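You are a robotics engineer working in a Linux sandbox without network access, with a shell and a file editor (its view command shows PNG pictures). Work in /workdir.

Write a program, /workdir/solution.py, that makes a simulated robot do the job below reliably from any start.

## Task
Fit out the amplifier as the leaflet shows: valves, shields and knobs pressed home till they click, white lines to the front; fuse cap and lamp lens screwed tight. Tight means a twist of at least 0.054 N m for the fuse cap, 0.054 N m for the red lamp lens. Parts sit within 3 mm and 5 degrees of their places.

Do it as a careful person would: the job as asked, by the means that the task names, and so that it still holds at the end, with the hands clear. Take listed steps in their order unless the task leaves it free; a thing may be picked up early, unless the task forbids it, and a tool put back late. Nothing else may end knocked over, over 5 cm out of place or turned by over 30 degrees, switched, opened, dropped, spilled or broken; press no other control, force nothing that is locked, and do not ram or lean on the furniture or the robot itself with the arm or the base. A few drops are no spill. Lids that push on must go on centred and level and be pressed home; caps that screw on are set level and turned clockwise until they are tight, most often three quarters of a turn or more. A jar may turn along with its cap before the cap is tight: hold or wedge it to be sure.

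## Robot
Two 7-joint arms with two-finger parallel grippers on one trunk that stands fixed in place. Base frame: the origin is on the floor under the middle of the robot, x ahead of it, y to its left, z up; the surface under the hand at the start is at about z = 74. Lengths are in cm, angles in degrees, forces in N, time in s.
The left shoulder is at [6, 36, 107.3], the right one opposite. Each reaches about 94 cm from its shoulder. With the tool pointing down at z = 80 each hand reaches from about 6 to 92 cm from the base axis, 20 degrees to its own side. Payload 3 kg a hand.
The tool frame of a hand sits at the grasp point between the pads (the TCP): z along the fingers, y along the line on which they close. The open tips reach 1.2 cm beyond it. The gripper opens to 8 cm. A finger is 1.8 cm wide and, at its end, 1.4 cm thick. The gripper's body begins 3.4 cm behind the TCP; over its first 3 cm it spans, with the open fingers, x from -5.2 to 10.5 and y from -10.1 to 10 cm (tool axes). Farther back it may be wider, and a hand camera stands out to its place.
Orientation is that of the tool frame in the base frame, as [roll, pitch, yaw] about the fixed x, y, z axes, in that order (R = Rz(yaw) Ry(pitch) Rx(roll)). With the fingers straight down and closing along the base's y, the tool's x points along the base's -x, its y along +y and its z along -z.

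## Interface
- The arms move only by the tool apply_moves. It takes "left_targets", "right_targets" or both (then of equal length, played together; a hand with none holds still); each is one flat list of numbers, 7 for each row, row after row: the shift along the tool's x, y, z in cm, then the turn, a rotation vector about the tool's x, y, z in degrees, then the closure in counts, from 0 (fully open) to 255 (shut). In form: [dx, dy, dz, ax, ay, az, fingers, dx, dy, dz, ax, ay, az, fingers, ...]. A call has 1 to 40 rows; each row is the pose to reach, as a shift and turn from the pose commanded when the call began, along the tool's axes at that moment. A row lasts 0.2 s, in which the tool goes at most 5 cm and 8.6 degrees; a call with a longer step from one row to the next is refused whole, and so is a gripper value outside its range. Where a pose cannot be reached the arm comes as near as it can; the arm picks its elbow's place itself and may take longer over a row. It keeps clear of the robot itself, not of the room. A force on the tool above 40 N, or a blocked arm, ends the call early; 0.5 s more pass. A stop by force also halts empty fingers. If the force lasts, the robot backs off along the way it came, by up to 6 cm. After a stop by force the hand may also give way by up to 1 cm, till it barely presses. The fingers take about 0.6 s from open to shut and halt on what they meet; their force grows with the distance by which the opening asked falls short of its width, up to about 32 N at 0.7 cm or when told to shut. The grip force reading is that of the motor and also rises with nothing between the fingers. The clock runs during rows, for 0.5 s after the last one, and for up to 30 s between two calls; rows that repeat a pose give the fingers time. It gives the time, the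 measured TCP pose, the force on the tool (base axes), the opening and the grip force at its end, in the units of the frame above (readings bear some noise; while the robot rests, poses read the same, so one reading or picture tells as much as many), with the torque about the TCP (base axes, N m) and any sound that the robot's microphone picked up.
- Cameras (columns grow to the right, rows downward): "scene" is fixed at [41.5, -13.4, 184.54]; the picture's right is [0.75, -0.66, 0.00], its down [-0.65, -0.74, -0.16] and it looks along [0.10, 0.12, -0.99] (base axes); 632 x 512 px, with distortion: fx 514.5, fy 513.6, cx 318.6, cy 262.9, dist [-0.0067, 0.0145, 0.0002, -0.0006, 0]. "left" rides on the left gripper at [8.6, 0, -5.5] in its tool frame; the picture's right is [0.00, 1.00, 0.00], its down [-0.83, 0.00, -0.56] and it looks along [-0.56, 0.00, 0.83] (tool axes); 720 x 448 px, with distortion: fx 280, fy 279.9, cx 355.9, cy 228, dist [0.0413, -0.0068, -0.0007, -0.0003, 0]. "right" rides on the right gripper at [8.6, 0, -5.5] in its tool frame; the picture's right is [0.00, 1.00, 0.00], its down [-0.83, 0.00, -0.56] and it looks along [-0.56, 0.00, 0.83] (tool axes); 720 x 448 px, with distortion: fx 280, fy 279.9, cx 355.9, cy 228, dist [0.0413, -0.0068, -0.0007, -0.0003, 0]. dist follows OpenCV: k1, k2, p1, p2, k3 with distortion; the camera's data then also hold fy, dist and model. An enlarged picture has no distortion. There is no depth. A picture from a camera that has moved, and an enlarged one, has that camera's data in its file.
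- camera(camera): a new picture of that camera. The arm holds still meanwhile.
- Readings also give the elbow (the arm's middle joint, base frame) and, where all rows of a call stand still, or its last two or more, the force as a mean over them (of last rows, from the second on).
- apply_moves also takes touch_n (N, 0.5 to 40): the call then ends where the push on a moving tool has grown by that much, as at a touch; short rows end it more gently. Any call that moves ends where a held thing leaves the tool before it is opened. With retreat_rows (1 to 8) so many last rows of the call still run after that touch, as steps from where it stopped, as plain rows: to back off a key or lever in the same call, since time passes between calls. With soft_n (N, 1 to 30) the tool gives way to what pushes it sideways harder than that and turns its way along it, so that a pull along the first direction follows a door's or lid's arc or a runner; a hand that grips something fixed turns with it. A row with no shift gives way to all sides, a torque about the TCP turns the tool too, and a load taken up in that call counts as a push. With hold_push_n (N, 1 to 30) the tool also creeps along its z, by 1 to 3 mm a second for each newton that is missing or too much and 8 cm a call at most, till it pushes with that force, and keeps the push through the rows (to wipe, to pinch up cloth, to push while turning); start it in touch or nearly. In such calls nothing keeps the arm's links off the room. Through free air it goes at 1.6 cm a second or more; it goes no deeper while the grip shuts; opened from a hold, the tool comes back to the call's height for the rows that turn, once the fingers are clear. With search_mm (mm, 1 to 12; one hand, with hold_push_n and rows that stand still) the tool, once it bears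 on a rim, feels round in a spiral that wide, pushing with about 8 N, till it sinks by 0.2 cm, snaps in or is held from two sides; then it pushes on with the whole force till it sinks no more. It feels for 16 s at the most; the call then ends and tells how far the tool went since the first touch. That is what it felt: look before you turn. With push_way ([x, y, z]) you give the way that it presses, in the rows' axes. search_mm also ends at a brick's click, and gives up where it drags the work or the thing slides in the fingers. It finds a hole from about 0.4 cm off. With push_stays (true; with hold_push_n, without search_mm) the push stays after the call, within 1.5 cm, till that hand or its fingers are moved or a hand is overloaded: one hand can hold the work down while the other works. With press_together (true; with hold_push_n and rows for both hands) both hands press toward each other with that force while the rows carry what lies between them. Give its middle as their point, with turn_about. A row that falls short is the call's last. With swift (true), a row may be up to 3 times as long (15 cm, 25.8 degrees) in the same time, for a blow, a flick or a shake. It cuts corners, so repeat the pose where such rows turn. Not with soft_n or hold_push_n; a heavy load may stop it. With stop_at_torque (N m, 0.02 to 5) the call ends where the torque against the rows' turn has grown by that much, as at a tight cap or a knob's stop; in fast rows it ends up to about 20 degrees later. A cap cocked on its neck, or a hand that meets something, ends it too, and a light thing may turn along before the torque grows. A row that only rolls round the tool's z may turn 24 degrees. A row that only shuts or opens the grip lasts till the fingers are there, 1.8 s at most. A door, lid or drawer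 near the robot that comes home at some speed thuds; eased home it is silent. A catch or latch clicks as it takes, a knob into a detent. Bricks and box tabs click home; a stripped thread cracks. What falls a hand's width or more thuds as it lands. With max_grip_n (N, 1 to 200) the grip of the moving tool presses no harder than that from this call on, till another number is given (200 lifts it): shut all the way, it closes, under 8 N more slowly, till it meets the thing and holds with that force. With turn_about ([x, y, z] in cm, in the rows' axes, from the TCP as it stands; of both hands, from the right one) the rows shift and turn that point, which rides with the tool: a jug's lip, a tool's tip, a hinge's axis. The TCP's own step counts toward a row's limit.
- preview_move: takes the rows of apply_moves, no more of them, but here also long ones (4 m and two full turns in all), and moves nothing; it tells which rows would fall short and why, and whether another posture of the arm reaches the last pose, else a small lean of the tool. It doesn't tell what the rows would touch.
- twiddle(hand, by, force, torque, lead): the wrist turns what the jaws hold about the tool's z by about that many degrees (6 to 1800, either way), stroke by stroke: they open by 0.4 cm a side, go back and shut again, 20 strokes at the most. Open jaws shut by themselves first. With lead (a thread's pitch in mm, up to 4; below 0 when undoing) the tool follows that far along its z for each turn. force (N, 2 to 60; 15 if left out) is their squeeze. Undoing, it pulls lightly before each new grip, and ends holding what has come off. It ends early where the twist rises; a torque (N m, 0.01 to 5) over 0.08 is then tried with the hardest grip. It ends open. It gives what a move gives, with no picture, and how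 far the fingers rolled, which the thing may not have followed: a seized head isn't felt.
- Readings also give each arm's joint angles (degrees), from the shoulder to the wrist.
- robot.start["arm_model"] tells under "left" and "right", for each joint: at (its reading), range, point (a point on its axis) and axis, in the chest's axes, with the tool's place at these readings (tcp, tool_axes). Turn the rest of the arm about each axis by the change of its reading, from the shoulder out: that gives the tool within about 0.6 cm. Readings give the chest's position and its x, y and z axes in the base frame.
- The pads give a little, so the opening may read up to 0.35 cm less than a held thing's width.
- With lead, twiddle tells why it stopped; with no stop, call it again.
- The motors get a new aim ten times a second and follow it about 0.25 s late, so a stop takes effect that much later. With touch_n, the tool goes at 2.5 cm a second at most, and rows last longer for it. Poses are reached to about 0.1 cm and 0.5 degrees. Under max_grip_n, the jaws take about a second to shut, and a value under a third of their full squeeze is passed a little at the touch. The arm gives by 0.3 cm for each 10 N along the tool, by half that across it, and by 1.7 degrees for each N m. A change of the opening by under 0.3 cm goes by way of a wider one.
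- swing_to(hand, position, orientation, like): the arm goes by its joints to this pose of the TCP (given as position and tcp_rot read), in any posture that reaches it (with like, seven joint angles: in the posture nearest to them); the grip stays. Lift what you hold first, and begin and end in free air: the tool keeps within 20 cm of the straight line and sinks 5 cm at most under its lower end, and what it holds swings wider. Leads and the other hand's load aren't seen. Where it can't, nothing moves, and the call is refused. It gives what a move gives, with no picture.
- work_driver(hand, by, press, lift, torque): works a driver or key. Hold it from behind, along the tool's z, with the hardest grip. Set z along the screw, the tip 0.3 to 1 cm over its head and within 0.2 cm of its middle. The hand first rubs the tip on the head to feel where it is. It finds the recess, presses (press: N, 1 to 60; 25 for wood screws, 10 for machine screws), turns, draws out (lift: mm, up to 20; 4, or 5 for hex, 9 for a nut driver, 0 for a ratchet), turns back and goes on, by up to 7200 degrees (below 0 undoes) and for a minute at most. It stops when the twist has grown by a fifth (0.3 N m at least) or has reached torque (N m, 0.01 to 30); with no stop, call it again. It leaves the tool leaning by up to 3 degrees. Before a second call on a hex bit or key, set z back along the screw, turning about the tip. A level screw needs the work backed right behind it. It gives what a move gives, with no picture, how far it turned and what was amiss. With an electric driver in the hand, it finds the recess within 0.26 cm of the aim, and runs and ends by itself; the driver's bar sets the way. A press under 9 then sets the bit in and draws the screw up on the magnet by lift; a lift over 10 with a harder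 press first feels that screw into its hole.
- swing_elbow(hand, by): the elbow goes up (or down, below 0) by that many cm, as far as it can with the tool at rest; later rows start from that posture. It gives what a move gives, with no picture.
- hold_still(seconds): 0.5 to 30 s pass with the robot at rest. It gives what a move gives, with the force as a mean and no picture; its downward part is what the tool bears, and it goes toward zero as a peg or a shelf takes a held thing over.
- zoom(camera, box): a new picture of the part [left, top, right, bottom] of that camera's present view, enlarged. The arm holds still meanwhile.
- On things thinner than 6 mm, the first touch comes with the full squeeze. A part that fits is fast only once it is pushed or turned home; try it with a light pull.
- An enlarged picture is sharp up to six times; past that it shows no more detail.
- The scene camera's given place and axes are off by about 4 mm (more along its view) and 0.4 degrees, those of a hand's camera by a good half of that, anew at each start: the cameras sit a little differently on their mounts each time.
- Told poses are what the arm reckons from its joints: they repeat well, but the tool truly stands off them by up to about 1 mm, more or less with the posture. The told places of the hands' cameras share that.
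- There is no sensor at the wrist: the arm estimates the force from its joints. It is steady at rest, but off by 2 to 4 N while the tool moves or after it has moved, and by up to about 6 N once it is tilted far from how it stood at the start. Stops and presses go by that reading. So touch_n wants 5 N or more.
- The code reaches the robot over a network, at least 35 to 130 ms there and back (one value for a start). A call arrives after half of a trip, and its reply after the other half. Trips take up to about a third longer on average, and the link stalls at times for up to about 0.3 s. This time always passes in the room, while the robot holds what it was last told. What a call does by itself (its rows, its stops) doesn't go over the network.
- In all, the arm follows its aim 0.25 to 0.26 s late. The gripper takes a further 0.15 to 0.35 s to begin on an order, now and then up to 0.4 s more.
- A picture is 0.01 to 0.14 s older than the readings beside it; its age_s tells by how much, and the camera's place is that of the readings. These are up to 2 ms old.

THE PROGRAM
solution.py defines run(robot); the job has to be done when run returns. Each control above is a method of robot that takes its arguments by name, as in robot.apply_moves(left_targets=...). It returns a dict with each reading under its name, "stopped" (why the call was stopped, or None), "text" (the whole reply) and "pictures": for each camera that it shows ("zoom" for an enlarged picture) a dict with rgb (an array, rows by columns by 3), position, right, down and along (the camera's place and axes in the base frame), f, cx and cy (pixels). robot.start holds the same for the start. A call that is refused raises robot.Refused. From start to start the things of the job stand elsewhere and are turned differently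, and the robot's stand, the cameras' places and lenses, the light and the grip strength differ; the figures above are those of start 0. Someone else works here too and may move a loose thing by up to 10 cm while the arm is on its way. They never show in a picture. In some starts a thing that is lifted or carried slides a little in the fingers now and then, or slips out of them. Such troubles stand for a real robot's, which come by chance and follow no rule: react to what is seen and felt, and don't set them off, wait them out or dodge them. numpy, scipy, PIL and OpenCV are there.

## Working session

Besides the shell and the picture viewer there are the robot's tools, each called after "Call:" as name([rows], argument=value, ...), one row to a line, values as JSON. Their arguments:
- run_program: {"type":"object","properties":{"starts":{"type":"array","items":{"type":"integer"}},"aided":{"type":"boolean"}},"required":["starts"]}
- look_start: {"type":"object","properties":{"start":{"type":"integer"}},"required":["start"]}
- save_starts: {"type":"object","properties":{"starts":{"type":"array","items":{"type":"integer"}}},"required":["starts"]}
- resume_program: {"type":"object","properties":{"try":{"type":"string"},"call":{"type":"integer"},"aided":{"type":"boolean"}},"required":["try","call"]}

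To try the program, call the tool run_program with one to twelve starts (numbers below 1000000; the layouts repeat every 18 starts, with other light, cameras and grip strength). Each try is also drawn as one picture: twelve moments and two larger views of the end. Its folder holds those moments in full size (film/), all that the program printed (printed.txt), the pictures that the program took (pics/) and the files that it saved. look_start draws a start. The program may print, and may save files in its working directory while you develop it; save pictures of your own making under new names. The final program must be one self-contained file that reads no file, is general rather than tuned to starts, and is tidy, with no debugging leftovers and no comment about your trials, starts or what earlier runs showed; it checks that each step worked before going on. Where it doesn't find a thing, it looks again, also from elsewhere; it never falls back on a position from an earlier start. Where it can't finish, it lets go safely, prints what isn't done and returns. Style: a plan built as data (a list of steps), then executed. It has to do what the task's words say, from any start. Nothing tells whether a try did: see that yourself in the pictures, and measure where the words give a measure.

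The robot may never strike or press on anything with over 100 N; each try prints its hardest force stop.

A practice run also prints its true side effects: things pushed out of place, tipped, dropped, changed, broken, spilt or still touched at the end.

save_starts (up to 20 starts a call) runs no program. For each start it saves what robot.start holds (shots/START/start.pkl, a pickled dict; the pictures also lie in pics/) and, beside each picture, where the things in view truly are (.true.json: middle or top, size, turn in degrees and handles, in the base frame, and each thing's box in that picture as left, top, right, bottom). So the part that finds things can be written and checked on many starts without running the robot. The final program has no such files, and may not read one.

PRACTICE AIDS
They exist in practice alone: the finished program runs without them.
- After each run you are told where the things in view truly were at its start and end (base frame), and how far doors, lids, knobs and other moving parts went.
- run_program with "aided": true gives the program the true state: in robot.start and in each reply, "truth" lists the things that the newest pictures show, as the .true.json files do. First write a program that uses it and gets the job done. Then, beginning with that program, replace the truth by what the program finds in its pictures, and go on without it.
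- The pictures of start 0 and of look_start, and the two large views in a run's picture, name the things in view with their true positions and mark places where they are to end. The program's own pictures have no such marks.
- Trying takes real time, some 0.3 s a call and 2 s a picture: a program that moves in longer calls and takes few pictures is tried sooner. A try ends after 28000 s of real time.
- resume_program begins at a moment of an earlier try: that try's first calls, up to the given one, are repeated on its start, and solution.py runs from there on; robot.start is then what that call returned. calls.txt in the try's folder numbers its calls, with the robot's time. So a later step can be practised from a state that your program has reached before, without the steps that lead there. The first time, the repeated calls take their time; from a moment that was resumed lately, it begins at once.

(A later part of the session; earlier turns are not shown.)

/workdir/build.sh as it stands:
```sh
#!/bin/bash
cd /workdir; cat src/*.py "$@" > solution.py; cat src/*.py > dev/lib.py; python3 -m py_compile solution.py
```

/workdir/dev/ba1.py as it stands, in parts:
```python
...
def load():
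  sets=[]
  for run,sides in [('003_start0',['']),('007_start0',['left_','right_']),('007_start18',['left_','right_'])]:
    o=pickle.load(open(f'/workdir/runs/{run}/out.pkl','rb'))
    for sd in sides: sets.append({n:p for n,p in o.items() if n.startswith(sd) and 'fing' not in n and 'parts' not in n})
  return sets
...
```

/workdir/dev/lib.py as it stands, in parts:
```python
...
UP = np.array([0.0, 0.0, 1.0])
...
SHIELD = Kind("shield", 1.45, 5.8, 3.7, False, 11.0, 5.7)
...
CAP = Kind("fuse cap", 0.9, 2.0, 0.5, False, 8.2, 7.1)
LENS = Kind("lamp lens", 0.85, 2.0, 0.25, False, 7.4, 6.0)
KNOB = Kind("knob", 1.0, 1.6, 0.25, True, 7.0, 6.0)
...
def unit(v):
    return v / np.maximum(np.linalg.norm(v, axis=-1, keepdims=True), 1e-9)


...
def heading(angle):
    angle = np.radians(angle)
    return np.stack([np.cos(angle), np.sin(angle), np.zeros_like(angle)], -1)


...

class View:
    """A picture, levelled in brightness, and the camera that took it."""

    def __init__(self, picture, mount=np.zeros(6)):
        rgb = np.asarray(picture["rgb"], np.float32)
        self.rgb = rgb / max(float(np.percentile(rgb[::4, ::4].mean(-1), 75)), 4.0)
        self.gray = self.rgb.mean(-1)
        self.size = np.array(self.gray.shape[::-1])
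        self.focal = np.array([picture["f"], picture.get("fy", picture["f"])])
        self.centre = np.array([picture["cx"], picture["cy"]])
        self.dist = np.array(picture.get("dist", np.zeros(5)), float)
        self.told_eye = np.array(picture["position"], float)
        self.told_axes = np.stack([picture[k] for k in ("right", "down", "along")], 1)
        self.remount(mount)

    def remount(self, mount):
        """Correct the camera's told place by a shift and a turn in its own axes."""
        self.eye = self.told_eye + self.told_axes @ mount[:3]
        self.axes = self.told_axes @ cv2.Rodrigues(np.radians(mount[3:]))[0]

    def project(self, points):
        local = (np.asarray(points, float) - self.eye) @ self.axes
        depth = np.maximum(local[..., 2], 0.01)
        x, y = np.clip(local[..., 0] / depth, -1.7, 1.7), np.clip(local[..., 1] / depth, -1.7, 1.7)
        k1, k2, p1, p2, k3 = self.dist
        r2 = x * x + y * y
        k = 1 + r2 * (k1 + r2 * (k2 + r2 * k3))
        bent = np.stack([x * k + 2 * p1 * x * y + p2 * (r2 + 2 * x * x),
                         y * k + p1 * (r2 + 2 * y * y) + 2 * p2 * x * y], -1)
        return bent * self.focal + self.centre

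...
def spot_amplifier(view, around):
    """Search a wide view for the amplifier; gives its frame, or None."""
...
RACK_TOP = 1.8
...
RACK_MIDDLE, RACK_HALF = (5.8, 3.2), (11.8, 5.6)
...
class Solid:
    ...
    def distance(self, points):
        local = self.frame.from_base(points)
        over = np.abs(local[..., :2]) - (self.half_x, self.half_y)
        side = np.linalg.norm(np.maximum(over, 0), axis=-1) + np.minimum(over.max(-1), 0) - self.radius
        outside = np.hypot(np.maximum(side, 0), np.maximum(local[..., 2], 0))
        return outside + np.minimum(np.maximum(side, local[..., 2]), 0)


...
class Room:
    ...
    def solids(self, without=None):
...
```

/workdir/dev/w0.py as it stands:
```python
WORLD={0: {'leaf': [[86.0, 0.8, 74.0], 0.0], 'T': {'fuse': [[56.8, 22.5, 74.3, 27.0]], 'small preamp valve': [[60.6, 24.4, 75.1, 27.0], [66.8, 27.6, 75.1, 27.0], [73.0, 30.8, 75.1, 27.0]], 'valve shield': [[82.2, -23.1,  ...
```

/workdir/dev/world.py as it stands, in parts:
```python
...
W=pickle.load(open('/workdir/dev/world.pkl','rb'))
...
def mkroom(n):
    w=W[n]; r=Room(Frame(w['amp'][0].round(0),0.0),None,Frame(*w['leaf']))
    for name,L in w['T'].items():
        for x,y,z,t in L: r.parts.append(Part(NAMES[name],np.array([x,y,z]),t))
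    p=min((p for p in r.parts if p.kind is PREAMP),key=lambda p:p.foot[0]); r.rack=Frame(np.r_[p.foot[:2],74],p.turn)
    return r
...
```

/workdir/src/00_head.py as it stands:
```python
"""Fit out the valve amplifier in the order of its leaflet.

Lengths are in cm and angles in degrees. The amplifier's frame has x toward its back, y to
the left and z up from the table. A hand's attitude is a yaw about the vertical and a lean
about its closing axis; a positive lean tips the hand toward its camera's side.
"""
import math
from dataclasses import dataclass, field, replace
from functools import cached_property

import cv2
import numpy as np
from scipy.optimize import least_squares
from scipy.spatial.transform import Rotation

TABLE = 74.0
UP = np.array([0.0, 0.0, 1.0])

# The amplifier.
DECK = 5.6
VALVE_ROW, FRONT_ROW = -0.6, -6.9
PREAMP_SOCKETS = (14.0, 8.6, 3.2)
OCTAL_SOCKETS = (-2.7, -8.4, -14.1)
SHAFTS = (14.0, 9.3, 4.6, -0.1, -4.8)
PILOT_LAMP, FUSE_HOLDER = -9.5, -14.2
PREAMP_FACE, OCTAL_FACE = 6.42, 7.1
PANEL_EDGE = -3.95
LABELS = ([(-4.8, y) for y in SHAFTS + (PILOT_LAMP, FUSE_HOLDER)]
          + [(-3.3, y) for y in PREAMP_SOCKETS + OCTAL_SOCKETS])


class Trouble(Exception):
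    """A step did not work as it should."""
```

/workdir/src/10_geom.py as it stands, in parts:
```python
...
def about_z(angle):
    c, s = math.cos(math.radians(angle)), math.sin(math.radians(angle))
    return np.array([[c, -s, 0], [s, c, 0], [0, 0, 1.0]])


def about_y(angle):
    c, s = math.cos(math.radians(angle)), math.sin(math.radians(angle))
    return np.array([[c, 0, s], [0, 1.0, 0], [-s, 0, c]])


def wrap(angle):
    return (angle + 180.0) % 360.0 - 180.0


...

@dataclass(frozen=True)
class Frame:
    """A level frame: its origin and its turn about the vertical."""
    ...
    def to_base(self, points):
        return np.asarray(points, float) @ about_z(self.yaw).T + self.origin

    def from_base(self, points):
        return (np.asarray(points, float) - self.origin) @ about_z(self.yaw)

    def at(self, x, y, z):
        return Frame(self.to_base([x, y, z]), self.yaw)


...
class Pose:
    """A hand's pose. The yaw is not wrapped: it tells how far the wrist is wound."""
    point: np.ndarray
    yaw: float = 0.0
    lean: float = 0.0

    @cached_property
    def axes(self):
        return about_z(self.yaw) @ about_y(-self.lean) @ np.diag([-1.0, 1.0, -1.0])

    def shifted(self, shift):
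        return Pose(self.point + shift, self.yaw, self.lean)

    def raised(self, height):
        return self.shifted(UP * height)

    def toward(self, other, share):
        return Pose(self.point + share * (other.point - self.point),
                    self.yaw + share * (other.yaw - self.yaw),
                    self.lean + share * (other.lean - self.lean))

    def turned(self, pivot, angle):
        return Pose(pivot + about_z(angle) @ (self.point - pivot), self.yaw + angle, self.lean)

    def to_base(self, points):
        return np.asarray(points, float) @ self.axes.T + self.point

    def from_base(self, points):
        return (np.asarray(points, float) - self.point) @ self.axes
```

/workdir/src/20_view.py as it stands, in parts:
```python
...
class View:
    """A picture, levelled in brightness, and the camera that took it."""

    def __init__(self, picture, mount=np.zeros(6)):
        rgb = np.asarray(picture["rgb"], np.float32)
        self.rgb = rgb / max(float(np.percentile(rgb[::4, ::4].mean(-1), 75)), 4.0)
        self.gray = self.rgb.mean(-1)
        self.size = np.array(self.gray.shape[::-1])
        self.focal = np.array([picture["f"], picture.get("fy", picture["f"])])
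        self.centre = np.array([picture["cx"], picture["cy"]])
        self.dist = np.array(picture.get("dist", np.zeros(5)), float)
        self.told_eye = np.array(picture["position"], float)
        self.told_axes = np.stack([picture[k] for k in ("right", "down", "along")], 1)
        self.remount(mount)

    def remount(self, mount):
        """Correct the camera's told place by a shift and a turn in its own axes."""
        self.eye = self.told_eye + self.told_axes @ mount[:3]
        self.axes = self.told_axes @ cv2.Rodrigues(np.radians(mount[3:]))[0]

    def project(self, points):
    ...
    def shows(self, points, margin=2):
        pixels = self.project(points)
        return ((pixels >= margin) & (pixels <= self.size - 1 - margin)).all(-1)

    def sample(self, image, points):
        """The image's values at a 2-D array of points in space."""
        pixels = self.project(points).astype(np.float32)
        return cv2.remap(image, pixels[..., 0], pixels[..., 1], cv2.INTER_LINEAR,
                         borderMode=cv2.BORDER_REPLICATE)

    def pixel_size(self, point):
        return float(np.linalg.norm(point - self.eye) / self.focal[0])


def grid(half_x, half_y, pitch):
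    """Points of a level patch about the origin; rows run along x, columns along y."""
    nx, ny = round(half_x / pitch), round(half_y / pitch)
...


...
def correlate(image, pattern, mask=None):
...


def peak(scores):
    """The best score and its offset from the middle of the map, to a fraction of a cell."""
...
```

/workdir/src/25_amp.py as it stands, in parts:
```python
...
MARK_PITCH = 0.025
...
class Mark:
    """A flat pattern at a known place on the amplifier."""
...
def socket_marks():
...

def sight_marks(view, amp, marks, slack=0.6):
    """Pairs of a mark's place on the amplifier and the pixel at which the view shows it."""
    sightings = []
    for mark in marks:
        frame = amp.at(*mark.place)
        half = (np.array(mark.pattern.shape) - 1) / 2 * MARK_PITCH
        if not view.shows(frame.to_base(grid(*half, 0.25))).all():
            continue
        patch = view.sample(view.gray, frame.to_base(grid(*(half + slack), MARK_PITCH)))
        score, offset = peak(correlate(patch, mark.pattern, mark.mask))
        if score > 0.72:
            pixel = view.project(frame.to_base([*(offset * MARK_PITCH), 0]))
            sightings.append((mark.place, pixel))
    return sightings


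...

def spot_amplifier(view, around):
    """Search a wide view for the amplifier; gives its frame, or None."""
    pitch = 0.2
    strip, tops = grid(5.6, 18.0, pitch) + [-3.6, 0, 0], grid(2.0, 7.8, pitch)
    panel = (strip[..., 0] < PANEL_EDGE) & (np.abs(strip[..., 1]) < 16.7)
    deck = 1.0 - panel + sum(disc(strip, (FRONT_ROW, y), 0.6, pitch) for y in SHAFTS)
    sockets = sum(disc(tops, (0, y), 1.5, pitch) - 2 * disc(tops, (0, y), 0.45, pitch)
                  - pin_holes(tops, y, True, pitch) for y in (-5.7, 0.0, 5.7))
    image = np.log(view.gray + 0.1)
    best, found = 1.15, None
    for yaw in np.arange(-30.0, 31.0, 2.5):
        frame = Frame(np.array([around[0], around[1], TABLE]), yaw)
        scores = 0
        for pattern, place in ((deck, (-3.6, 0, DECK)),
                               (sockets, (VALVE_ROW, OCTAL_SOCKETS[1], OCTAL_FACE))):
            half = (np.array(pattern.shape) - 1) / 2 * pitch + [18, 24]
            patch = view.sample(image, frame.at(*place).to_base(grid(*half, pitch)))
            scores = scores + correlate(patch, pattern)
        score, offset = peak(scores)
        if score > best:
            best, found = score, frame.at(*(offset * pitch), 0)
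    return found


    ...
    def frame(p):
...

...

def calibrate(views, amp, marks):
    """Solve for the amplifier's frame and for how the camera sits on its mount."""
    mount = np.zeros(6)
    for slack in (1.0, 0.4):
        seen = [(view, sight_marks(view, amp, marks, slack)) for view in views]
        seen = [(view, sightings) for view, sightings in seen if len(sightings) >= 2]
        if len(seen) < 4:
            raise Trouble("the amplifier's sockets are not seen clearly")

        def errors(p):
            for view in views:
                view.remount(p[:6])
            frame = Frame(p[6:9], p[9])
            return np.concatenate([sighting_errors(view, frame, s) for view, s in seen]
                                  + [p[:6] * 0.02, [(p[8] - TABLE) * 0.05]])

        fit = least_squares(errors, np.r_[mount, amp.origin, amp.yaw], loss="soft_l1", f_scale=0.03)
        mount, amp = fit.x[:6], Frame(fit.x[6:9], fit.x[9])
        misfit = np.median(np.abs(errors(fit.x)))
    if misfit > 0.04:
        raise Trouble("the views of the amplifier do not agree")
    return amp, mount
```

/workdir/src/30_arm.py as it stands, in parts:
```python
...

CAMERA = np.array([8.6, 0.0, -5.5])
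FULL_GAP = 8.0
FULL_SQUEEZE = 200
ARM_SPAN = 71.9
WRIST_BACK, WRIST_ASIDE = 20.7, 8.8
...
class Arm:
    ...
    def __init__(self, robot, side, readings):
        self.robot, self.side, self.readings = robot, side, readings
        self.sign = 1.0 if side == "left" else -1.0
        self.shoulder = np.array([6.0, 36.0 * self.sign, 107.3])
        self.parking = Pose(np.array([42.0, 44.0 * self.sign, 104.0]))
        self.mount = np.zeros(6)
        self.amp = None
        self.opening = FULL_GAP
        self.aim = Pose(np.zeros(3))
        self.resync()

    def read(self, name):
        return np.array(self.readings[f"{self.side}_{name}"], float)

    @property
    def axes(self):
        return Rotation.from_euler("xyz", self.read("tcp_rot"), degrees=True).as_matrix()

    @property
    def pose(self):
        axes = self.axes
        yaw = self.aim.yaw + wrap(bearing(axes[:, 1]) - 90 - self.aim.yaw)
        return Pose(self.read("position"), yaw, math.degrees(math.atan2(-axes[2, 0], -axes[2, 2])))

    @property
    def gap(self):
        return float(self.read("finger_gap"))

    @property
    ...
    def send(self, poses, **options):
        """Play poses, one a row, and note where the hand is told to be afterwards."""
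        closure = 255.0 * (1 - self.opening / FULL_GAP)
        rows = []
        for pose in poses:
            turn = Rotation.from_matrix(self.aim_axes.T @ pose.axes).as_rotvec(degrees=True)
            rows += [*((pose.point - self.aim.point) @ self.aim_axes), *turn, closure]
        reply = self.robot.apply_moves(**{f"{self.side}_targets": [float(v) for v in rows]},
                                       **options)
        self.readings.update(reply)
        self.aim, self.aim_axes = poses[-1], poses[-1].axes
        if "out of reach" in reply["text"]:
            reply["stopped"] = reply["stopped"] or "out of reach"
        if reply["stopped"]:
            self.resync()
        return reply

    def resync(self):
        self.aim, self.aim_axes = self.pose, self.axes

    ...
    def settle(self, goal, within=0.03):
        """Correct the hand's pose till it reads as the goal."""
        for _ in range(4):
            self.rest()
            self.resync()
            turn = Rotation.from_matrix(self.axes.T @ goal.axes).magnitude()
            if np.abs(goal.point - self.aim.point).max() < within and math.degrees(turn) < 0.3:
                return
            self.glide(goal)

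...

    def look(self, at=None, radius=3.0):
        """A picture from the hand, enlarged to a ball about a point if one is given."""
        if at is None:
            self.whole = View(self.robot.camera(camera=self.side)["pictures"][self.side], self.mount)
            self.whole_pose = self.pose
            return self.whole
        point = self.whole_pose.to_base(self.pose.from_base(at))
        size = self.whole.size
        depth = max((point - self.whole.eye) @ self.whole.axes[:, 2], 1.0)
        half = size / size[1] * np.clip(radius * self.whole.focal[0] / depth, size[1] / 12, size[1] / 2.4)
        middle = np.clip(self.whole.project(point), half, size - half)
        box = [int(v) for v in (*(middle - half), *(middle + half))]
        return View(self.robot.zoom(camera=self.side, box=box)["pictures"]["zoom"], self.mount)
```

```bash
cd /workdir && python3 - <<'EOF'
s=open('src/25_amp.py').read()
a=s.index('def sight_marks'); b=s.index('def spot_amplifier')
s=s[:a]+'''def sight(view, image, frame, mark, slack, least):
    """The pixel at which a mark is seen that should lie at a frame's origin, or None."""
    half = (np.array(mark.pattern.shape) - 1) / 2 * MARK_PITCH
    if not view.shows(frame.to_base(grid(*half, 0.25))).all():
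        return None
    patch = view.sample(image, frame.to_base(grid(*(half + slack), MARK_PITCH)))
    score, offset = peak(correlate(patch, mark.pattern, mark.mask))
    return view.project(frame.to_base([*(offset * MARK_PITCH), 0])) if score > least else None


def sight_marks(view, amp, marks, slack):
    """Pairs of a mark's place on the amplifier and the pixel at which the view shows it."""
    pairs = [(mark.place, sight(view, view.gray, amp.at(*mark.place), mark, slack, 0.72))
             for mark in marks]
    return [(place, pixel) for place, pixel in pairs if pixel is not None]


def sight_pads(view, slack):
    """Pairs of a wide open finger pad's place in the room and the pixel at which it is seen."""
    pairs = []
    for side in (-1, 1):
        pattern = np.ones(grid(1.2, 0.45, MARK_PITCH / 4).shape[:2], np.float32)
        corners = ((np.array(PAD_OUTLINE) - (0.3, 0.1)) * (1, side) + (1.2, 0.45)) * 4 / MARK_PITCH
        cv2.fillPoly(pattern, [np.round(corners[:, ::-1]).astype(np.int32)], 0)
        place = view.hand.to_base([-PAD_HALF_WIDTH, side * (FULL_GAP / 2 + 0.1), 0.3])
        mark = Mark(place, cv2.blur(pattern, (5, 5))[::4, ::4])
        face = Pose(place, view.hand.yaw, view.hand.lean + 90)
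        pairs.append((place, sight(view, np.clip(view.rgb.max(-1), 0.3, 0.6), face, mark, slack, 0.9)))
    return [(place, pixel) for place, pixel in pairs if pixel is not None]


def sighting_errors(view, frame, sightings):
    places = frame.to_base([place for place, _ in sightings])
    misses = view.project(places) - [pixel for _, pixel in sightings]
    return (misses * ((places - view.eye) @ view.axes[:, 2:]) / view.focal).ravel()


'''+s[b:]
a=s.index('def calibrate')
s=s[:a]+'''def calibrate(amp_views, pad_views, amp):
    """Solve for the amplifier's frame and for how the camera sits on its mount."""
    mount, marks = np.zeros(6), socket_marks()
    for slack in (0.9, 0.3):
        sockets = [(view, seen) for view in amp_views if (seen := sight_marks(view, amp, marks, slack))]
        pads = [(view, seen) for view in pad_views if (seen := sight_pads(view, slack))]
        if len(sockets) < 4 or max((len(seen) for _, seen in pads), default=0) < 2:
            raise Trouble("the sockets or the fingers are not seen clearly")

        def errors(p):
            for view in amp_views + pad_views:
                view.remount(p[:6])
            return np.concatenate([sighting_errors(view, Frame(p[6:9], p[9]), s) for view, s in sockets]
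                                  + [2 * sighting_errors(view, BASE, s) for view, s in pads]
                                  + [p[:6] * 0.03, [(p[8] - TABLE) * 0.05]])

        fit = least_squares(errors, np.r_[mount, amp.origin, amp.yaw], loss="soft_l1", f_scale=0.03)
        mount, amp = fit.x[:6], Frame(fit.x[6:9], fit.x[9])
        misfit = np.median(np.abs(errors(fit.x)))
    if misfit > 0.05:
        raise Trouble("the views of the amplifier do not agree")
    return amp, mount
'''
open('src/25_amp.py','w').write(s)

s=open('src/10_geom.py').read()
s=s.replace('''@dataclass(frozen=True)
class Pose:''','''BASE = Frame(np.zeros(3))


@dataclass(frozen=True)
class Pose:''')
s=s.replace('''    lean: float = 0.0

    @cached_property
    def axes(self):
        return about_z(self.yaw) @ about_y(-self.lean) @ np.diag([-1.0, 1.0, -1.0])
''','''    lean: float = 0.0
    roll: float = 0.0       # only measured poses have any

    @cached_property
    def axes(self):
        c, s = math.cos(math.radians(self.roll)), math.sin(math.radians(self.roll))
        return about_z(self.yaw) @ about_y(-self.lean) @ np.array([[-1, 0, 0], [0, c, -s], [0, -s, -c]])
''')
open('src/10_geom.py','w').write(s)

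s=open('src/00_head.py').read()
s=s.replace('''# The amplifier.
''','''# The hand, in tool axes. The pad's outline is that of its far side, as the camera sees it.
CAMERA = np.array([8.6, 0.0, -5.5])
FULL_GAP = 8.0
FULL_SQUEEZE = 200
PAD_HALF_WIDTH = 0.872
PAD_OUTLINE = ((-0.565, 0.7), (-0.565, 0), (0.085, 0), (0.31, 0.16), (0.55, 0), (0.8, 0),
               (1.03, 0.035), (1.38, 0.135), (1.67, 0.295), (1.85, 0.7))

# The amplifier.
''')
open('src/00_head.py','w').write(s)

s=open('src/30_arm.py').read()
s=s.replace('''CAMERA = np.array([8.6, 0.0, -5.5])
FULL_GAP = 8.0
FULL_SQUEEZE = 200
''','')
a=s.index('    @property\n    def axes'); b=s.index('    @property\n    def gap')
s=s[:a]+'''    @property
    def pose(self):
        roll, pitch, yaw = self.read("tcp_rot")
        yaw = self.aim.yaw + wrap(yaw + 180 - self.aim.yaw)
        return Pose(self.read("position"), yaw, pitch, wrap(roll + 180))

'''+s[b:]
s=s.replace("self.aim_axes.T","self.aim.axes.T").replace("@ self.aim_axes","@ self.aim.axes").replace("self.aim, self.aim_axes = poses[-1], poses[-1].axes","self.aim = poses[-1]").replace("self.aim, self.aim_axes = self.pose, self.axes","self.aim = self.pose").replace("self.axes.T @ goal.axes","self.aim.axes.T @ goal.axes")
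a=s.index('    def look(')
s=s[:a]+'''    def look(self):
        picture = self.robot.camera(camera=self.side)["pictures"][self.side]
        self.whole = View(picture, self.pose, self.gap, self.mount)
        return self.whole

    def look_at(self, point, radius):
        """An enlarged picture of a ball about a point."""
        whole = self.whole
        point = whole.hand.to_base(self.pose.from_base(point))
        depth = max((point - whole.eye) @ whole.axes[:, 2], 1.0)
        half = whole.size * np.clip(radius * whole.focal[0] / depth / whole.size[1], 1 / 12, 1 / 2.4)
        middle = np.clip(whole.project(point), half, whole.size - half)
        box = [int(v) for v in (*(middle - half), *(middle + half))]
        picture = self.robot.zoom(camera=self.side, box=box)["pictures"]["zoom"]
        return View(picture, self.pose, self.gap, self.mount)
'''
s=s.replace('''        self.resync()

    def read''','''        self.resync()
        self.whole = None

    def read''')
open('src/30_arm.py','w').write(s)

s=open('src/20_view.py').read()
s=s.replace('''    """A picture, levelled in brightness, and the camera that took it."""

    def __init__(self, picture, mount=np.zeros(6)):
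''','''    """A picture, levelled in brightness, and the hand and camera that took it."""

    def __init__(self, picture, hand, gap, mount):
        self.hand, self.gap = hand, gap
''')
open('src/20_view.py','w').write(s)
EOF
./build.sh; cd dev; cat >> world.py <<'EOF'
def mkpose(tcp,R):
    roll,pitch,yaw=Rotation.from_matrix(R).as_euler('xyz',degrees=True); return Pose(np.array(tcp),wrap(yaw+180),pitch,wrap(roll+180))
def V(p,m=np.zeros(6)): return View(p,mkpose(p['tcp'],p['R']) if 'tcp' in p else None,p.get('gap',8),m)
def loadpic(f):
    import json; p=json.load(open(f[:-4]+'.json')); p['rgb']=cv2.imread(f)[...,::-1]; return p
EOF
cat > t6.py <<'EOF'
from world import *
import glob
R=Rotation.from_euler('xyz',[177,20,100],degrees=True).as_matrix(); print(np.abs(mkpose([0,0,0],R).axes-R).max())
d=pickle.load(open('../runs/012_start5/out.pkl','rb')); e=pickle.load(open('../runs/011_start5/out.pkl','rb'))
for side in ('right','left'):
    F=sorted(glob.glob(f'../runs/010_start5/pics/*_{side}.png'))[1:]
    if side=='left': F=[f for f in F]
    vs=[V(loadpic(f)) for f in F[1:6]]; amp=Frame(np.array([66.,4,74]))
    low=[V(e[k]) for k in e if k[0]==side and isinstance(k[1],tuple)]
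    for name,A in (('high',vs),('low',low),('all',vs+low),('high+1',vs+low[:1])):
      for pn,P in (('whole',[V(e[side,'park']),V(d[side,'whole']),V(e[side,'wide'])]),):
        for v in A: v.remount(np.zeros(6))
        try: a,m=calibrate(A,P,amp); print(side,name,pn,a.origin,'%.2f'%a.yaw,m,[len(sight_marks(v,a,socket_marks(),.3)) for v in A],[len(sight_pads(v,.3)) for v in P],[sighting_errors(v,BASE,s) for v in (V(d[side,'a'],m),V(d[side,'b'],m)) if (s:=sight_pads(v,.3))])
        except Trouble as x: print(x,[len(sight_pads(v,.9)) for v in P])
EOF
python3 t6.py
```

```text
2.220446049250313e-16
right high whole [66.05  3.98 74.02] -0.06 [ 0.11  0.13  0.2  -0.16 -0.05 -0.18] [6, 4, 4, 5, 5] [1, 1, 2] [array([-0.  , -0.05]), array([-0.03, -0.02])]
right low whole [66.07  3.98 74.  ] -0.02 [ 0.08  0.15  0.22 -0.03 -0.   -0.21] [5, 2, 2, 5, 1, 3, 1, 2] [1, 1, 2] [array([ 0.01, -0.04]), array([-0.  , -0.01])]
right all whole [66.06  3.98 74.01] -0.10 [ 0.06  0.13  0.21 -0.16  0.04 -0.13] [6, 4, 4, 5, 5, 5, 2, 2, 5, 1, 3, 1, 2] [1, 1, 2] [array([ 0.03, -0.04]), array([ 0.  , -0.02])]
right high+1 whole [66.06  3.99 74.01] -0.06 [ 0.1   0.12  0.2  -0.21 -0.02 -0.16] [6, 4, 4, 5, 5, 5] [1, 1, 2] [array([ 0.  , -0.04]), array([-0.03, -0.02])]
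left high whole [65.85  3.97 74.05] -0.02 [ 0.08  0.15  0.02  0.88  0.19 -0.15] [4, 2, 3, 4, 3] [2, 1, 2] []
left low whole [65.83  3.94 74.14] -0.02 [ 0.06 -0.04 -0.09  0.35  0.09 -0.14] [3, 2, 2, 2, 1, 2, 4, 2] [2, 0, 2] []
left all whole [65.83  3.93 74.12] -0.01 [ 0.02 -0.07 -0.09  0.23  0.24 -0.17] [4, 2, 3, 4, 3, 3, 2, 2, 2, 1, 2, 4, 2] [2, 0, 2] []
left high+1 whole [65.87  3.97 74.05] -0.09 [ 0.07  0.11  0.    0.73  0.21 -0.06] [4, 2, 3, 4, 3, 3] [2, 1, 2] []
```

```bash
cd /workdir/dev && cat > t7.py <<'EOF'
from world import *
import glob
np.set_printoptions(precision=3)
d=pickle.load(open('../runs/012_start5/out.pkl','rb')); e=pickle.load(open('../runs/011_start5/out.pkl','rb'))
for side in ('right','left'):
    for nm,D in (('012',d),('011',e)):
        for k in D:
            if k[0]!=side or D[k]['gap']<7: continue
            v=V(D[k]); s=sight_pads(v,.9)
            print(side,nm,k[1],D[k]['gap'],v.hand.from_base(v.told_eye),Rotation.from_matrix(v.hand.axes.T@v.told_axes).as_euler('zxy',degrees=True).round(2),[(int(v.hand.from_base(q[0])[1]),sighting_errors(v,BASE,[q])) for q in s])
print({k:v for k,v in d['left','whole'].items() if k!='rgb'})
EOF
python3 t7.py
```

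```text
right 012 whole 8.0 [ 8.554 -0.029 -5.475] [ 89.96  -0.   -34.1 ] [(-4, array([0.213, 0.044]))]
right 012 a 8.0 [ 8.554 -0.029 -5.475] [ 89.96  -0.01 -34.1 ] [(-4, array([0.19 , 0.027]))]
right 012 b 8.0 [ 8.554 -0.029 -5.475] [ 89.96  -0.01 -34.1 ] [(4, array([-0.001,  0.019]))]
right 011 wide 8.0 [ 8.553 -0.051 -5.424] [ 90.01   0.   -34.17] [(-4, array([0.224, 0.083])), (4, array([0.051, 0.078]))]
right 011 (0, -25) 8.0 [ 8.49  -0.02  -5.452] [ 89.94  -0.03 -34.14] []
right 011 (0, 25) 8.0 [ 8.549 -0.052 -5.44 ] [ 90.    -0.02 -34.12] []
right 011 (0, 0) 8.0 [ 8.53  -0.015 -5.45 ] [ 90.     0.01 -34.17] []
right 011 (80, 0) 8.0 [ 8.516 -0.007 -5.455] [ 89.95   0.05 -34.15] [(-4, array([0.179, 0.051]))]
right 011 (-90, 20) 8.0 [ 8.58   0.011 -5.45 ] [ 90.02  -0.01 -34.2 ] [(4, array([-0.035,  0.058]))]
right 011 (-90, -20) 8.0 [ 8.591 -0.008 -5.418] [ 90.03  -0.05 -34.25] []
right 011 (-90, 0) 8.0 [ 8.589  0.006 -5.455] [ 89.98  -0.09 -34.2 ] []
right 011 (-180, 0) 8.0 [ 8.559  0.019 -5.43 ] [ 89.97  -0.05 -34.32] []
right 011 park 8.0 [ 8.55  -0.014 -5.445] [ 90.03  -0.02 -34.16] [(-4, array([0.192, 0.066]))]
left 012 whole 8.0 [ 8.724 -0.06  -5.39 ] [ 90.    -0.03 -34.15] []
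left 012 a 8.0 [ 8.724 -0.06  -5.39 ] [ 89.99  -0.03 -34.15] []
left 012 b 8.0 [ 8.724 -0.06  -5.39 ] [ 89.99  -0.03 -34.15] [(4, array([ 0.093, -0.047]))]
left 011 wide 8.0 [ 8.732 -0.049 -5.359] [ 89.93   0.01 -34.17] [(-4, array([ 0.187, -0.038])), (4, array([0.089, 0.009]))]
left 011 (0, -25) 8.0 [ 8.72  -0.072 -5.379] [ 89.96  -0.03 -34.11] []
left 011 (0, 25) 8.0 [ 8.741 -0.064 -5.531] [ 89.98  -0.01 -34.18] []
left 011 (0, 0) 8.0 [ 8.751 -0.031 -5.461] [ 89.96   0.   -34.2 ] []
left 011 (80, 0) 8.0 [ 8.658  0.126 -5.435] [ 90.01  -0.06 -34.19] [(-4, array([-0.221, -0.085])), (4, array([-0.106, -0.103]))]
left 011 (-90, 20) 8.0 [ 8.498 -0.202 -5.405] [ 89.98   0.   -34.24] []
left 011 (-90, -20) 8.0 [ 8.532 -0.179 -5.429] [ 90.02   0.08 -34.23] []
left 011 (-90, 0) 8.0 [ 8.519 -0.156 -5.461] [ 89.96   0.09 -34.16] []
left 011 (-180, 0) 8.0 [ 8.341  0.073 -5.459] [ 89.99   0.04 -34.27] []
left 011 park 8.0 [ 8.731 -0.061 -5.446] [ 89.96  -0.01 -34.13] [(-4, array([ 0.201, -0.046])), (4, array([ 0.058, -0.062]))]
{'position': array([ 39.66,  29.93, 112.1 ]), 'right': array([-0.001,  1.   ,  0.002]), 'down': array([0.97 , 0.001, 0.243]), 'along': array([ 0.243,  0.002, -0.97 ]), 'f': 280.0, 'cx': 355.9, 'cy': 228.0, 'fy': 279.9, 'dist': array([ 0.041, -0.007, -0.001, -0.   ,  0.   ]), 'model': 'radial', 'age_s': 0.047, 'tcp': array([ 46.  ,  30.01, 104.04]), 'R': array([[-0.939, -0.001, -0.344],
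       [-0.002,  1.   ,  0.001],
       [ 0.344,  0.002, -0.939]]), 'gap': 8.0}
```

```bash
cd /workdir && python3 - <<'EOF'
s=open('src/20_view.py').read()
a=s.index('        self.told_eye ='); b=s.index('    def project')
s=s[:a]+'''        self.remount(mount)

    def remount(self, mount):
        """Place the camera on the hand, off its nominal seat by a shift and a turn in tool axes."""
        self.eye = self.hand.to_base(CAMERA + mount[:3])
        self.axes = self.hand.axes @ cv2.Rodrigues(np.radians(mount[3:]))[0] @ CAMERA_AXES

'''+s[b:]
s=s.replace('''class View:''','''CAMERA_AXES = about_y(-34.2) @ about_z(90.0)


class View:''')
open('src/20_view.py','w').write(s)
EOF
./build.sh; cd dev; cat > t3.py <<'EOF'
from world import *
import lib
for n in (4,5,8,17):
    d=pickle.load(open(f'../runs/011_start{n}/out.pkl','rb'))
    for side in ('right','left'):
        amp=spot_amplifier(V(d[side,'wide']),(66,0))
        K=[k for k in d if k[0]==side]
        vs=[V(d[k]) for k in K]
        try: a,m=calibrate(vs,vs,amp)
        except Trouble as e: print(n,side,e,[len(sight_marks(v,amp,socket_marks(),1.)) for v in vs],[len(sight_pads(v,.9)) for v in vs]); continue
        S=[sight_marks(v,a,socket_marks(),.3) for v in vs]
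        print(n,side,a.origin-W[n]['amp'][0].round(0),'%.2f'%a.yaw,m,np.array([100*np.sqrt(np.mean(sighting_errors(v,a,s)**2)) for v,s in zip(vs,S) if s]).round(1),np.array([100*np.abs(sighting_errors(v,BASE,s)).max() for v in vs if (s:=sight_pads(v,.3))]).round(1))
EOF
python3 t3.py
```

```text
4 right [-0.03  0.1   0.08] -0.00 [-0.03 -0.02  0.02 -0.02 -0.23  0.12] [1.8 2.1 2.  1.6 1.2 2.2 1.4 0.8 1.8 5. ] [1.2 1.9 2.  1.9]
4 left [-0.02 -0.03  0.07] -0.01 [ 0.01  0.16 -0.59 -0.41 -0.26 -0.07] [1.  1.1 3.3 1.1 1.6 2.3 1.2] [1.7 1.3 2. ]
5 right [0.07 0.01 0.01] 0.09 [-0.29  0.02  0.16  0.03 -0.1  -0.34] [1.1 2.5 2.2 0.8 1.1 3.2 2.5 1.4 0.9 0.6] [1.4 0.1 1.4 1.6]
5 left [ 0.01 -0.02  0.04] -0.04 [ 0.1   0.01  0.15 -0.1   0.01 -0.23] [1.1 1.3 1.5 0.5 1.5 0.4 2.9 1.2 1.5] [ 1.9 16.8  4.3  3.4]
8 right [-0.01  0.01  0.02] 0.00 [-0.06  0.15 -0.02 -0.15  0.2   0.01] [2.6 1.6 1.1 1.5 0.8 1.9 0.8 1.1] [0.8 1.1 1.7]
8 left [ 0.01 -0.06  0.04] 0.01 [ 0.19 -0.04  0.07 -0.01 -0.48  0.19] [1.8 1.  1.  1.3 2.  0.8 1.8 1.4 0.8 1.8] [1.4 4.8 1.1]
17 right [-0.02  0.1   0.02] 0.10 [ 0.06 -0.2   0.09 -0.22 -0.2  -0.03] [0.8 0.6 1.5 0.8 0.8 1.3 0.8 1.  0.8 0.6] [1.8 0.6 0.3 1.1]
17 left [-0.03  0.07 -0.01] 0.11 [-0.01 -0.12 -0.14 -0.04 -0.22 -0.09] [2.4 1.2 3.3 2.3 0.8 0.7 0.8 1.2 0.7 1.9] [2.3 2.8 3.2]
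```

```bash
cd /workdir
python3 - <<'EOF'
s=open('src/20_view.py').read()
s=s.replace('''        self.rgb = rgb / max(float(np.percentile(rgb[::4, ::4].mean(-1), 75)), 4.0)
        self.gray = self.rgb.mean(-1)
''','''        some = rgb[::4, ::4].reshape(-1, 3) + 1.0
        level = np.percentile(some.mean(-1), 75)
        tint = np.median(some / some.mean(-1, keepdims=True), 0)
        self.rgb = rgb / (max(level, 4.0) * np.clip(tint, 0.88, 1.12)).astype(np.float32)
        self.gray = self.rgb.mean(-1)
        self.shade = np.log(self.gray + 0.08)
        self.red = (self.rgb[..., 0] - self.rgb[..., 1]) / (3 * self.gray + 0.3)
        self.yellow = (self.rgb[..., 1] - self.rgb[..., 2]) / (3 * self.gray + 0.3)
''')
s=s.replace("levelled in brightness,","levelled in brightness and tint,")
s=s.replace('''    def pixel_size(''','''    def unhidden(self, shapes=()):
        """A picture that is 1 where neither the fingers nor some convex shapes are in the way."""
        mask = np.ones(self.gray.shape, np.float32)
        mask[[0, -1]] = mask[:, [0, -1]] = 0
        finger = np.array([(x, self.gap / 2 + y, z) for x in (-1.05, 1.05)
                           for y, z in ((-0.1, 1.3), (1.7, 1.3), (2.9, -2.0), (2.9, -5.0), (-0.1, -5.0))])
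        for shape in (*shapes, *(self.hand.to_base(finger * (1, side, 1)) for side in (-1, 1))):
            cv2.fillConvexPoly(mask, cv2.convexHull(self.project(shape).astype(np.int32)), 0)
        return mask

    def pixel_size(''')
s+='''

def lathe(profile):
    """Points of a round shape about the z axis, given as pairs of a radius and a height."""
    return np.vstack([heading(np.arange(0.0, 360, 10)) * radius + UP * z for radius, z in profile])


def find_edges(view, image, free, shape, span):
    """Probe across a convex shape's outline for the places where the image falls most steeply.

    Gives weights that mix the shape's points into the probed ones, and for each of these the
    outward way, the edge's pixel and the fall there.
    """
    pixels = view.project(shape)
    size = view.pixel_size(shape.mean(0))
    corners = cv2.convexHull(pixels.astype(np.float32), returnPoints=False).ravel()
    sides = pixels[np.roll(corners, -1)] - pixels[corners]
    run = np.r_[0, np.cumsum(np.linalg.norm(sides, axis=1))]
    side, share = np.divmod(np.interp((np.arange(120) + 0.5) / 120 * run[-1], run, np.arange(len(run))), 1)
    side = side.astype(int)
    ends = np.eye(len(shape))
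    mix = ends[corners[side]] * (1 - share[:, None]) + ends[np.roll(corners, -1)[side]] * share[:, None]
    outward = unit(sides[side] @ [[0, -1], [1, 0]])
    steps = np.arange(-span / size - 4, span / size + 4, 0.25)
    probes = ((mix @ pixels)[:, None] + steps[:, None] * outward[:, None]).astype(np.float32)
    profile = cv2.remap(cv2.GaussianBlur(image, (0, 0), 1.0), probes, None, cv2.INTER_LINEAR)
    seen = cv2.remap(free, probes, None, cv2.INTER_NEAREST).all(1)
    steep = cv2.GaussianBlur(profile[:, 8:-16] - profile[:, 16:-8], (9, 1), 2.0)
    rows, best = np.arange(len(mix)), steep.argmax(1)
    fall = profile[rows, best] - profile[rows, best + 24]
    return mix[seen], outward[seen], probes[rows, best + 12][seen], fall[seen]


def fit_outline(sights, shape, guess, span, contrast):
    """Fit a convex shape(p) to its outline in sights, each a view, an image and a mask.

    The images are brighter inside the outline. Gives p and the share of the outline that agrees.
    """
    p = np.array(guess, float)
    for span in (span, span / 2, span / 4, 0.05):
        edges = [(view, *find_edges(view, image, free, shape(p), span)) for view, image, free in sights]

        def errors(q):
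            misses = [((mix @ view.project(shape(q)) - pixels) * outward).sum(1)[fall > contrast]
                      * view.pixel_size(shape(p).mean(0)) for view, mix, outward, pixels, fall in edges]
            return np.concatenate(misses + [0.01 * (q - guess)])

        fit = least_squares(errors, p, loss="cauchy", f_scale=max(span / 6, 0.025))
        p = fit.x
    grain = max(0.05, 0.8 * sights[0][0].pixel_size(shape(p).mean(0)))
    return p, np.sum(np.abs(fit.fun[:-len(p)]) < grain) / (120 * len(sights))
'''
open('src/20_view.py','w').write(s)
EOF
cat > src/28_see.py <<'EOF'


# ---------------------------------------------------------------- seeing the other things

MAP_PITCH = 0.15
TABLE_MAP = grid(33.0, 60.0, MAP_PITCH) + (68.0, -2.0, TABLE)


def mosaic(views, image_name, points):
    """What most of the views show at a 2-D array of points."""
    layers = np.ma.array([view.sample(getattr(view, image_name), points) for view in views],
                         mask=[view.sample(view.unhidden(), points) < 1 for view in views])
    return np.ma.median(layers, 0).filled(np.ma.median(layers))


def turned_map(image, frame, half_x, half_y):
    """A part of an image of the table, laid out along a frame."""
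    cells = (frame.to_base(grid(half_x, half_y, MAP_PITCH)) - TABLE_MAP[0, 0]) / MAP_PITCH
    return cv2.remap(image.astype(np.float32), cells[..., 1::-1].astype(np.float32), None,
                     cv2.INTER_LINEAR, borderMode=cv2.BORDER_REPLICATE)


def best_box(image, around, half, box, yaws, prepare=lambda patch: patch):
    """The mean and the frame of the box that is brightest in an image of the table."""
    found = []
    for yaw in yaws:
        frame = Frame(np.array([*around, TABLE]), yaw)
        size = [2 * round(length / MAP_PITCH) + 1 for length in box]
        means = cv2.blur(prepare(turned_map(image, frame, *half)), size[::-1], borderType=cv2.BORDER_CONSTANT)
        mean, offset = peak(means)
        found.append((mean, frame.at(*(offset * MAP_PITCH), 0)))
    return max(found, key=lambda pair: pair[0])


def spot_leaflet(views, amp):
    """The middle of the leaflet's lower edge, or None."""
    def step_up(patch):
        return np.clip(np.roll(patch, -3, 0) - np.maximum(np.roll(patch, 3, 0), -0.1), 0, 0.3)

    shade = mosaic(views, "shade", TABLE_MAP + 0.2 * UP)
    mean, frame = best_box(shade - np.median(shade), amp.to_base([22, 0, 0])[:2], (11, 42), (0.15, 20.8),
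                           np.arange(-35.0, 36), step_up)
    return frame if mean > 0.13 else None


def spot_rack(views):
    points = TABLE_MAP + RACK_TOP * UP
    wood = (mosaic(views, "red", points) > 0.06) & (mosaic(views, "yellow", points) > 0.06)
    mean, frame = best_box(wood, (68, 25), (42, 42), RACK_HALF, np.arange(-80.0, 81, 2))
    return frame.at(-RACK_MIDDLE[0], -RACK_MIDDLE[1], 0) if mean > 0.5 else None


def fit_rack(views, rack, in_the_way, span):
    """The rack's frame as the views show it, or None if it is not about where expected."""
    corners = np.array([(x, y, 0) for x in (-1, 1) for y in (-1, 1)]) * (*np.subtract(RACK_HALF, 0.5), 0)
    block = (corners[:, None] + lathe(((0.5, 0.0), (0.5, RACK_TOP)))[::3]).reshape(-1, 3) + (*RACK_MIDDLE, 0)

    def frame(p):
        return Frame(rack.origin + (p[0], p[1], 0), rack.yaw + p[2])

    sights = [(view, np.minimum(view.red, view.yellow), view.unhidden(in_the_way)) for view in views]
    p, share = fit_outline(sights, lambda p: frame(p).to_base(block), np.zeros(3), span, 0.04)
    return frame(p) if share > 0.2 else None


def ring_means(image, inner, outer, sectors):
    """About each point of a map, the means over the sectors of a ring, sorted."""
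    points = grid(outer, outer, MAP_PITCH)
    radius = np.linalg.norm(points, axis=-1)
    sector = (np.arctan2(points[..., 1], points[..., 0]) / (2 * np.pi) % 1 * sectors).astype(int)
    kernels = [(radius >= inner) & (radius <= outer) & (sector == k) for k in range(sectors)]
    return np.sort([cv2.filter2D(image, -1, kernel / kernel.sum()) for kernel in kernels], 0)


def likeness(view, kind, points):
    """How much each point of the table looks as if such a part stood on it; 1 is plainly so."""
    points = points + UP * {CAP: 1.3, LENS: 1.5}.get(kind, kind.height)
    shade, red, yellow = (view.sample(image, points) for image in (view.shade, view.red, view.yellow))
    if kind is KNOB:
        signs = [(ring_means(yellow, 0.7, 1.0, 4)[0] - ring_means(yellow, 0, 0.5, 1)[0]) / 0.04,
                 (ring_means(shade, 0.75, 1.0, 4)[0] - ring_means(shade, 0, 0.6, 4)[2]) / 0.35]
    elif kind is SHIELD:
        signs = [(ring_means(shade, 0.85, 1.25, 6)[0] - ring_means(shade, 0, 0.45, 1)[0]) / 1.0,
                 (0.07 - ring_means(yellow + red, 0, 1.2, 1)[0]) / 0.03]
    elif kind is CAP:
        signs = [(ring_means(shade, 1.4, 1.9, 6)[1] - ring_means(shade, 0.3, 0.75, 6)[-1]) / 0.6,
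                 (0.06 - ring_means(np.abs(yellow + red), 0, 1.2, 1)[0]) / 0.03]
    else:
        signs = [(ring_means(red, 0, 0.55, 4)[0] - 1.5 * ring_means(red, 1.1, 1.6, 8)[-1]) / 0.3]
    seen = cv2.erode(view.sample(view.unhidden(), points), np.ones((13, 13), np.uint8)) == 1
    return np.clip(np.min(signs, 0), 0, 1.3) * seen


def spot_parts(views, kind, solids):
    """Places on the table that look like such a part from two sides, with scores, best first."""
    maps = np.sort([cv2.dilate(likeness(view, kind, TABLE_MAP), np.ones((3, 3), np.uint8))
                    for view in views], 0)
    scores = cv2.GaussianBlur(0.25 * maps[-1] + 0.55 * maps[-2] + 0.2 * maps[-3:][0], (0, 0), 0.8)
    found = []
    while scores.max() > 0.3:
        cell = np.unravel_index(scores.argmax(), scores.shape)
        if all(solid.distance(TABLE_MAP[cell]) > 0.4 for solid in solids):
            found.append((float(scores[cell]), TABLE_MAP[cell]))
        scores[np.linalg.norm(TABLE_MAP - TABLE_MAP[cell], axis=-1) < 2 * kind.radius] = 0
    return found
EOF
./build.sh; cd dev; cat >> world.py <<'EOF'
def V0(p):
    h=mkpose(p['tcp'],p['R']); return View(p,h,p.get('gap',8),np.r_[h.from_base(p['position'])-CAMERA,0,0,0])
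EOF
cat > t8.py <<'EOF'
from world import *
for n in map(int,sys.argv[1:]):
    d=pickle.load(open(f'../survey/{n}.pkl','rb')); r=mkroom(n); t0=time.time()
    vs=[V0(d[k]) for k in ['L0','L1','R0','R1','R2','R3']]
    lf=spot_leaflet(vs,r.amp); rk=spot_rack(vs[:2]); rk2=fit_rack(vs[:2],rk,[],1.5)
    o='%d leaf %s %d rack %s %.1f > %s %.1f'%(n,(lf.origin-r.leaflet.origin)[:2].round(1),lf.yaw-r.leaflet.yaw,r.rack.from_base(rk.origin)[:2].round(1),rk.yaw-r.rack.yaw,r.rack.from_base(rk2.origin)[:2],rk2.yaw-r.rack.yaw) if rk2 else str(n)
    S=Room(r.amp,rk,lf).solids()
    for k in (KNOB,SHIELD,CAP,LENS):
        f=spot_parts(vs,k,S); T=[p.foot for p in r.parts if p.kind is k]
        good=[s for s,q in f if min(np.linalg.norm(q-t) for t in T)<1.1]; bad=[(round(s,2),*q[:2].round(0).tolist()) for s,q in f if min(np.linalg.norm(q-t) for t in T)>=1.1]
        o+=' | %d %.2f %s'%(len(good),min(good,default=0),bad[:1])
    print(o,'%.0fs'%(time.time()-t0),flush=True)
EOF
cat > both.sh <<'EOF'
#!/bin/bash
cd /workdir/dev; export OMP_NUM_THREADS=1 OPENBLAS_NUM_THREADS=1; (python3 $1 0 1 2 3 4 5 6 7 8 > /tmp/a.txt 2>&1 &  python3 $1 9 10 11 12 13 14 15 16 17 > /tmp/b.txt 2>&1; wait); cat /tmp/a.txt /tmp/b.txt
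EOF
chmod +x both.sh; ./both.sh t8.py
```

```text
0 leaf [-0.  -0.1] 0 rack [-0.3 -0.2] -1.0 > [ 0.17 -0.1 ] 0.3 | 5 0.53 [] | 3 1.26 [] | 1 1.25 [(0.45, 71.0, 41.0)] | 1 0.81 [] 6s
1 leaf [ 0.1 -0.1] 0 rack [-0.2 -1. ] -1.0 > [ 0.38 -0.68] 0.0 | 5 0.41 [] | 3 1.27 [(0.51, 64.0, -27.0)] | 1 1.08 [(0.44, 63.0, -60.0)] | 1 1.26 [] 6s
2 leaf [ 0.2 -0.1] 0 rack [-0.7 -0.6] 1.0 > [-0.03 -0.28] -0.1 | 5 0.49 [] | 3 1.30 [(0.88, 66.0, -61.0)] | 1 1.19 [(0.5, 74.0, 42.0)] | 1 1.29 [] 6s
3 leaf [ 0.2 -0. ] 0 rack [-0.2 -0.9] 0.0 > [ 0.32 -0.44] -0.4 | 5 0.54 [] | 3 1.29 [(0.88, 71.0, -61.0)] | 1 1.07 [(0.48, 85.0, -16.0)] | 1 1.15 [] 6s
4 leaf [ 0.5 -4.4] 1 rack [-1.3 -0.3] 0.0 > [-0.33 -0.26] 0.3 | 4 0.43 [] | 3 1.04 [(0.38, 92.0, 7.0)] | 1 0.30 [(0.32, 75.0, -47.0)] | 1 1.27 [] 6s
5 leaf [ 0.3 -0.1] 0 rack [-0.3 -0.6] 0.0 > [ 0.17 -0.37] -0.2 | 5 0.56 [] | 3 1.30 [(0.74, 66.0, -59.0)] | 1 0.97 [(0.37, 72.0, -23.0)] | 1 1.28 [] 6s
6 leaf [0.1 0.2] 0 rack [-0.1 -0.1] -1.0 > [0.7  0.01] -0.7 | 5 0.44 [] | 3 1.26 [] | 1 0.52 [(1.06, 54.0, -32.0)] | 1 1.29 [] 6s
7 leaf [0.  0.1] 0 rack [-0.4 -0.5] 1.0 > [ 0.24 -0.24] -0.3 | 5 0.47 [] | 3 1.30 [] | 1 1.28 [(0.5, 73.0, 32.0)] | 1 1.19 [] 6s
8 leaf [ 0.1 -0.2] 0 rack [-0.5 -0.6] -1.0 > [ 0.22 -0.31] 0.6 | 5 0.44 [(0.35, 90.0, -56.0)] | 3 1.29 [(0.85, 66.0, -58.0)] | 1 1.20 [(0.42, 79.0, -24.0)] | 1 1.15 [] 6s
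9 leaf [0.1 0. ] 0 rack [-0.4 -1. ] 1.0 > [-0.36 -0.35] 0.4 | 5 0.52 [] | 3 1.29 [(0.9, 66.0, -57.0)] | 1 1.28 [(0.41, 47.0, -9.0)] | 0 0.00 [(1.26, 46.0, -24.0)] 6s
10 leaf [ 0.2 -0.2] 0 rack [-0.6 -0.3] 1.0 > [ 0.07 -0.06] -0.2 | 5 0.46 [] | 3 1.29 [(0.73, 71.0, -59.0)] | 1 1.02 [(0.4, 79.0, 40.0)] | 1 1.03 [] 5s
11 leaf [-0.   0.6] 0 rack [-0.1 -0.6] -1.0 > [ 0.32 -0.37] -0.3 | 5 0.56 [] | 3 1.26 [(0.31, 69.0, -18.0)] | 1 1.21 [(0.43, 63.0, -61.0)] | 1 1.26 [] 6s
12 leaf [-0.   0.7] 0 rack [-0.8 -0.9] -2.0 > [-0.69 -0.69] 0.5 | 5 0.53 [(0.3, 90.0, -55.0)] | 3 1.26 [(0.82, 66.0, -58.0)] | 1 1.11 [(0.45, 69.0, -17.0)] | 1 1.27 [] 5s
13 leaf [ 0.2 -0.1] 0 rack [-0.2 -0.3] 0.0 > [ 0.31 -0.26] 0.5 | 5 0.42 [] | 3 1.30 [] | 1 1.07 [(0.35, 72.0, -28.0)] | 1 1.10 [] 6s
14 leaf [-0.1  0.1] 0 rack [-0.2 -0.6] -1.0 > [ 0.41 -0.47] 0.3 | 5 0.47 [] | 3 1.30 [] | 1 1.30 [(0.42, 72.0, -60.0)] | 0 0.00 [(1.01, 53.0, -35.0)] 6s
15 leaf [-0.1 -0. ] 0 rack [-0.6 -0.4] -1.0 > [-0.07 -0.41] -0.1 | 5 0.44 [] | 3 1.30 [] | 1 1.29 [(0.46, 73.0, 32.0)] | 1 1.21 [] 6s
16 leaf [ 0.3 -2.6] 0 rack [-0.2 -0.6] 0.0 > [ 0.49 -0.48] -0.2 | 5 0.42 [] | 3 1.27 [] | 1 1.11 [(0.46, 63.0, -60.0)] | 1 1.29 [] 6s
17 leaf [ 0.1 -0.1] 0 rack [-0.8 -0.1] 0.0 > [0.01 0.07] 0.6 | 5 0.59 [(0.46, 64.0, -55.0)] | 3 1.29 [(0.31, 83.0, -12.0)] | 1 1.15 [(0.5, 72.0, -31.0)] | 1 1.30 [] 6s
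```

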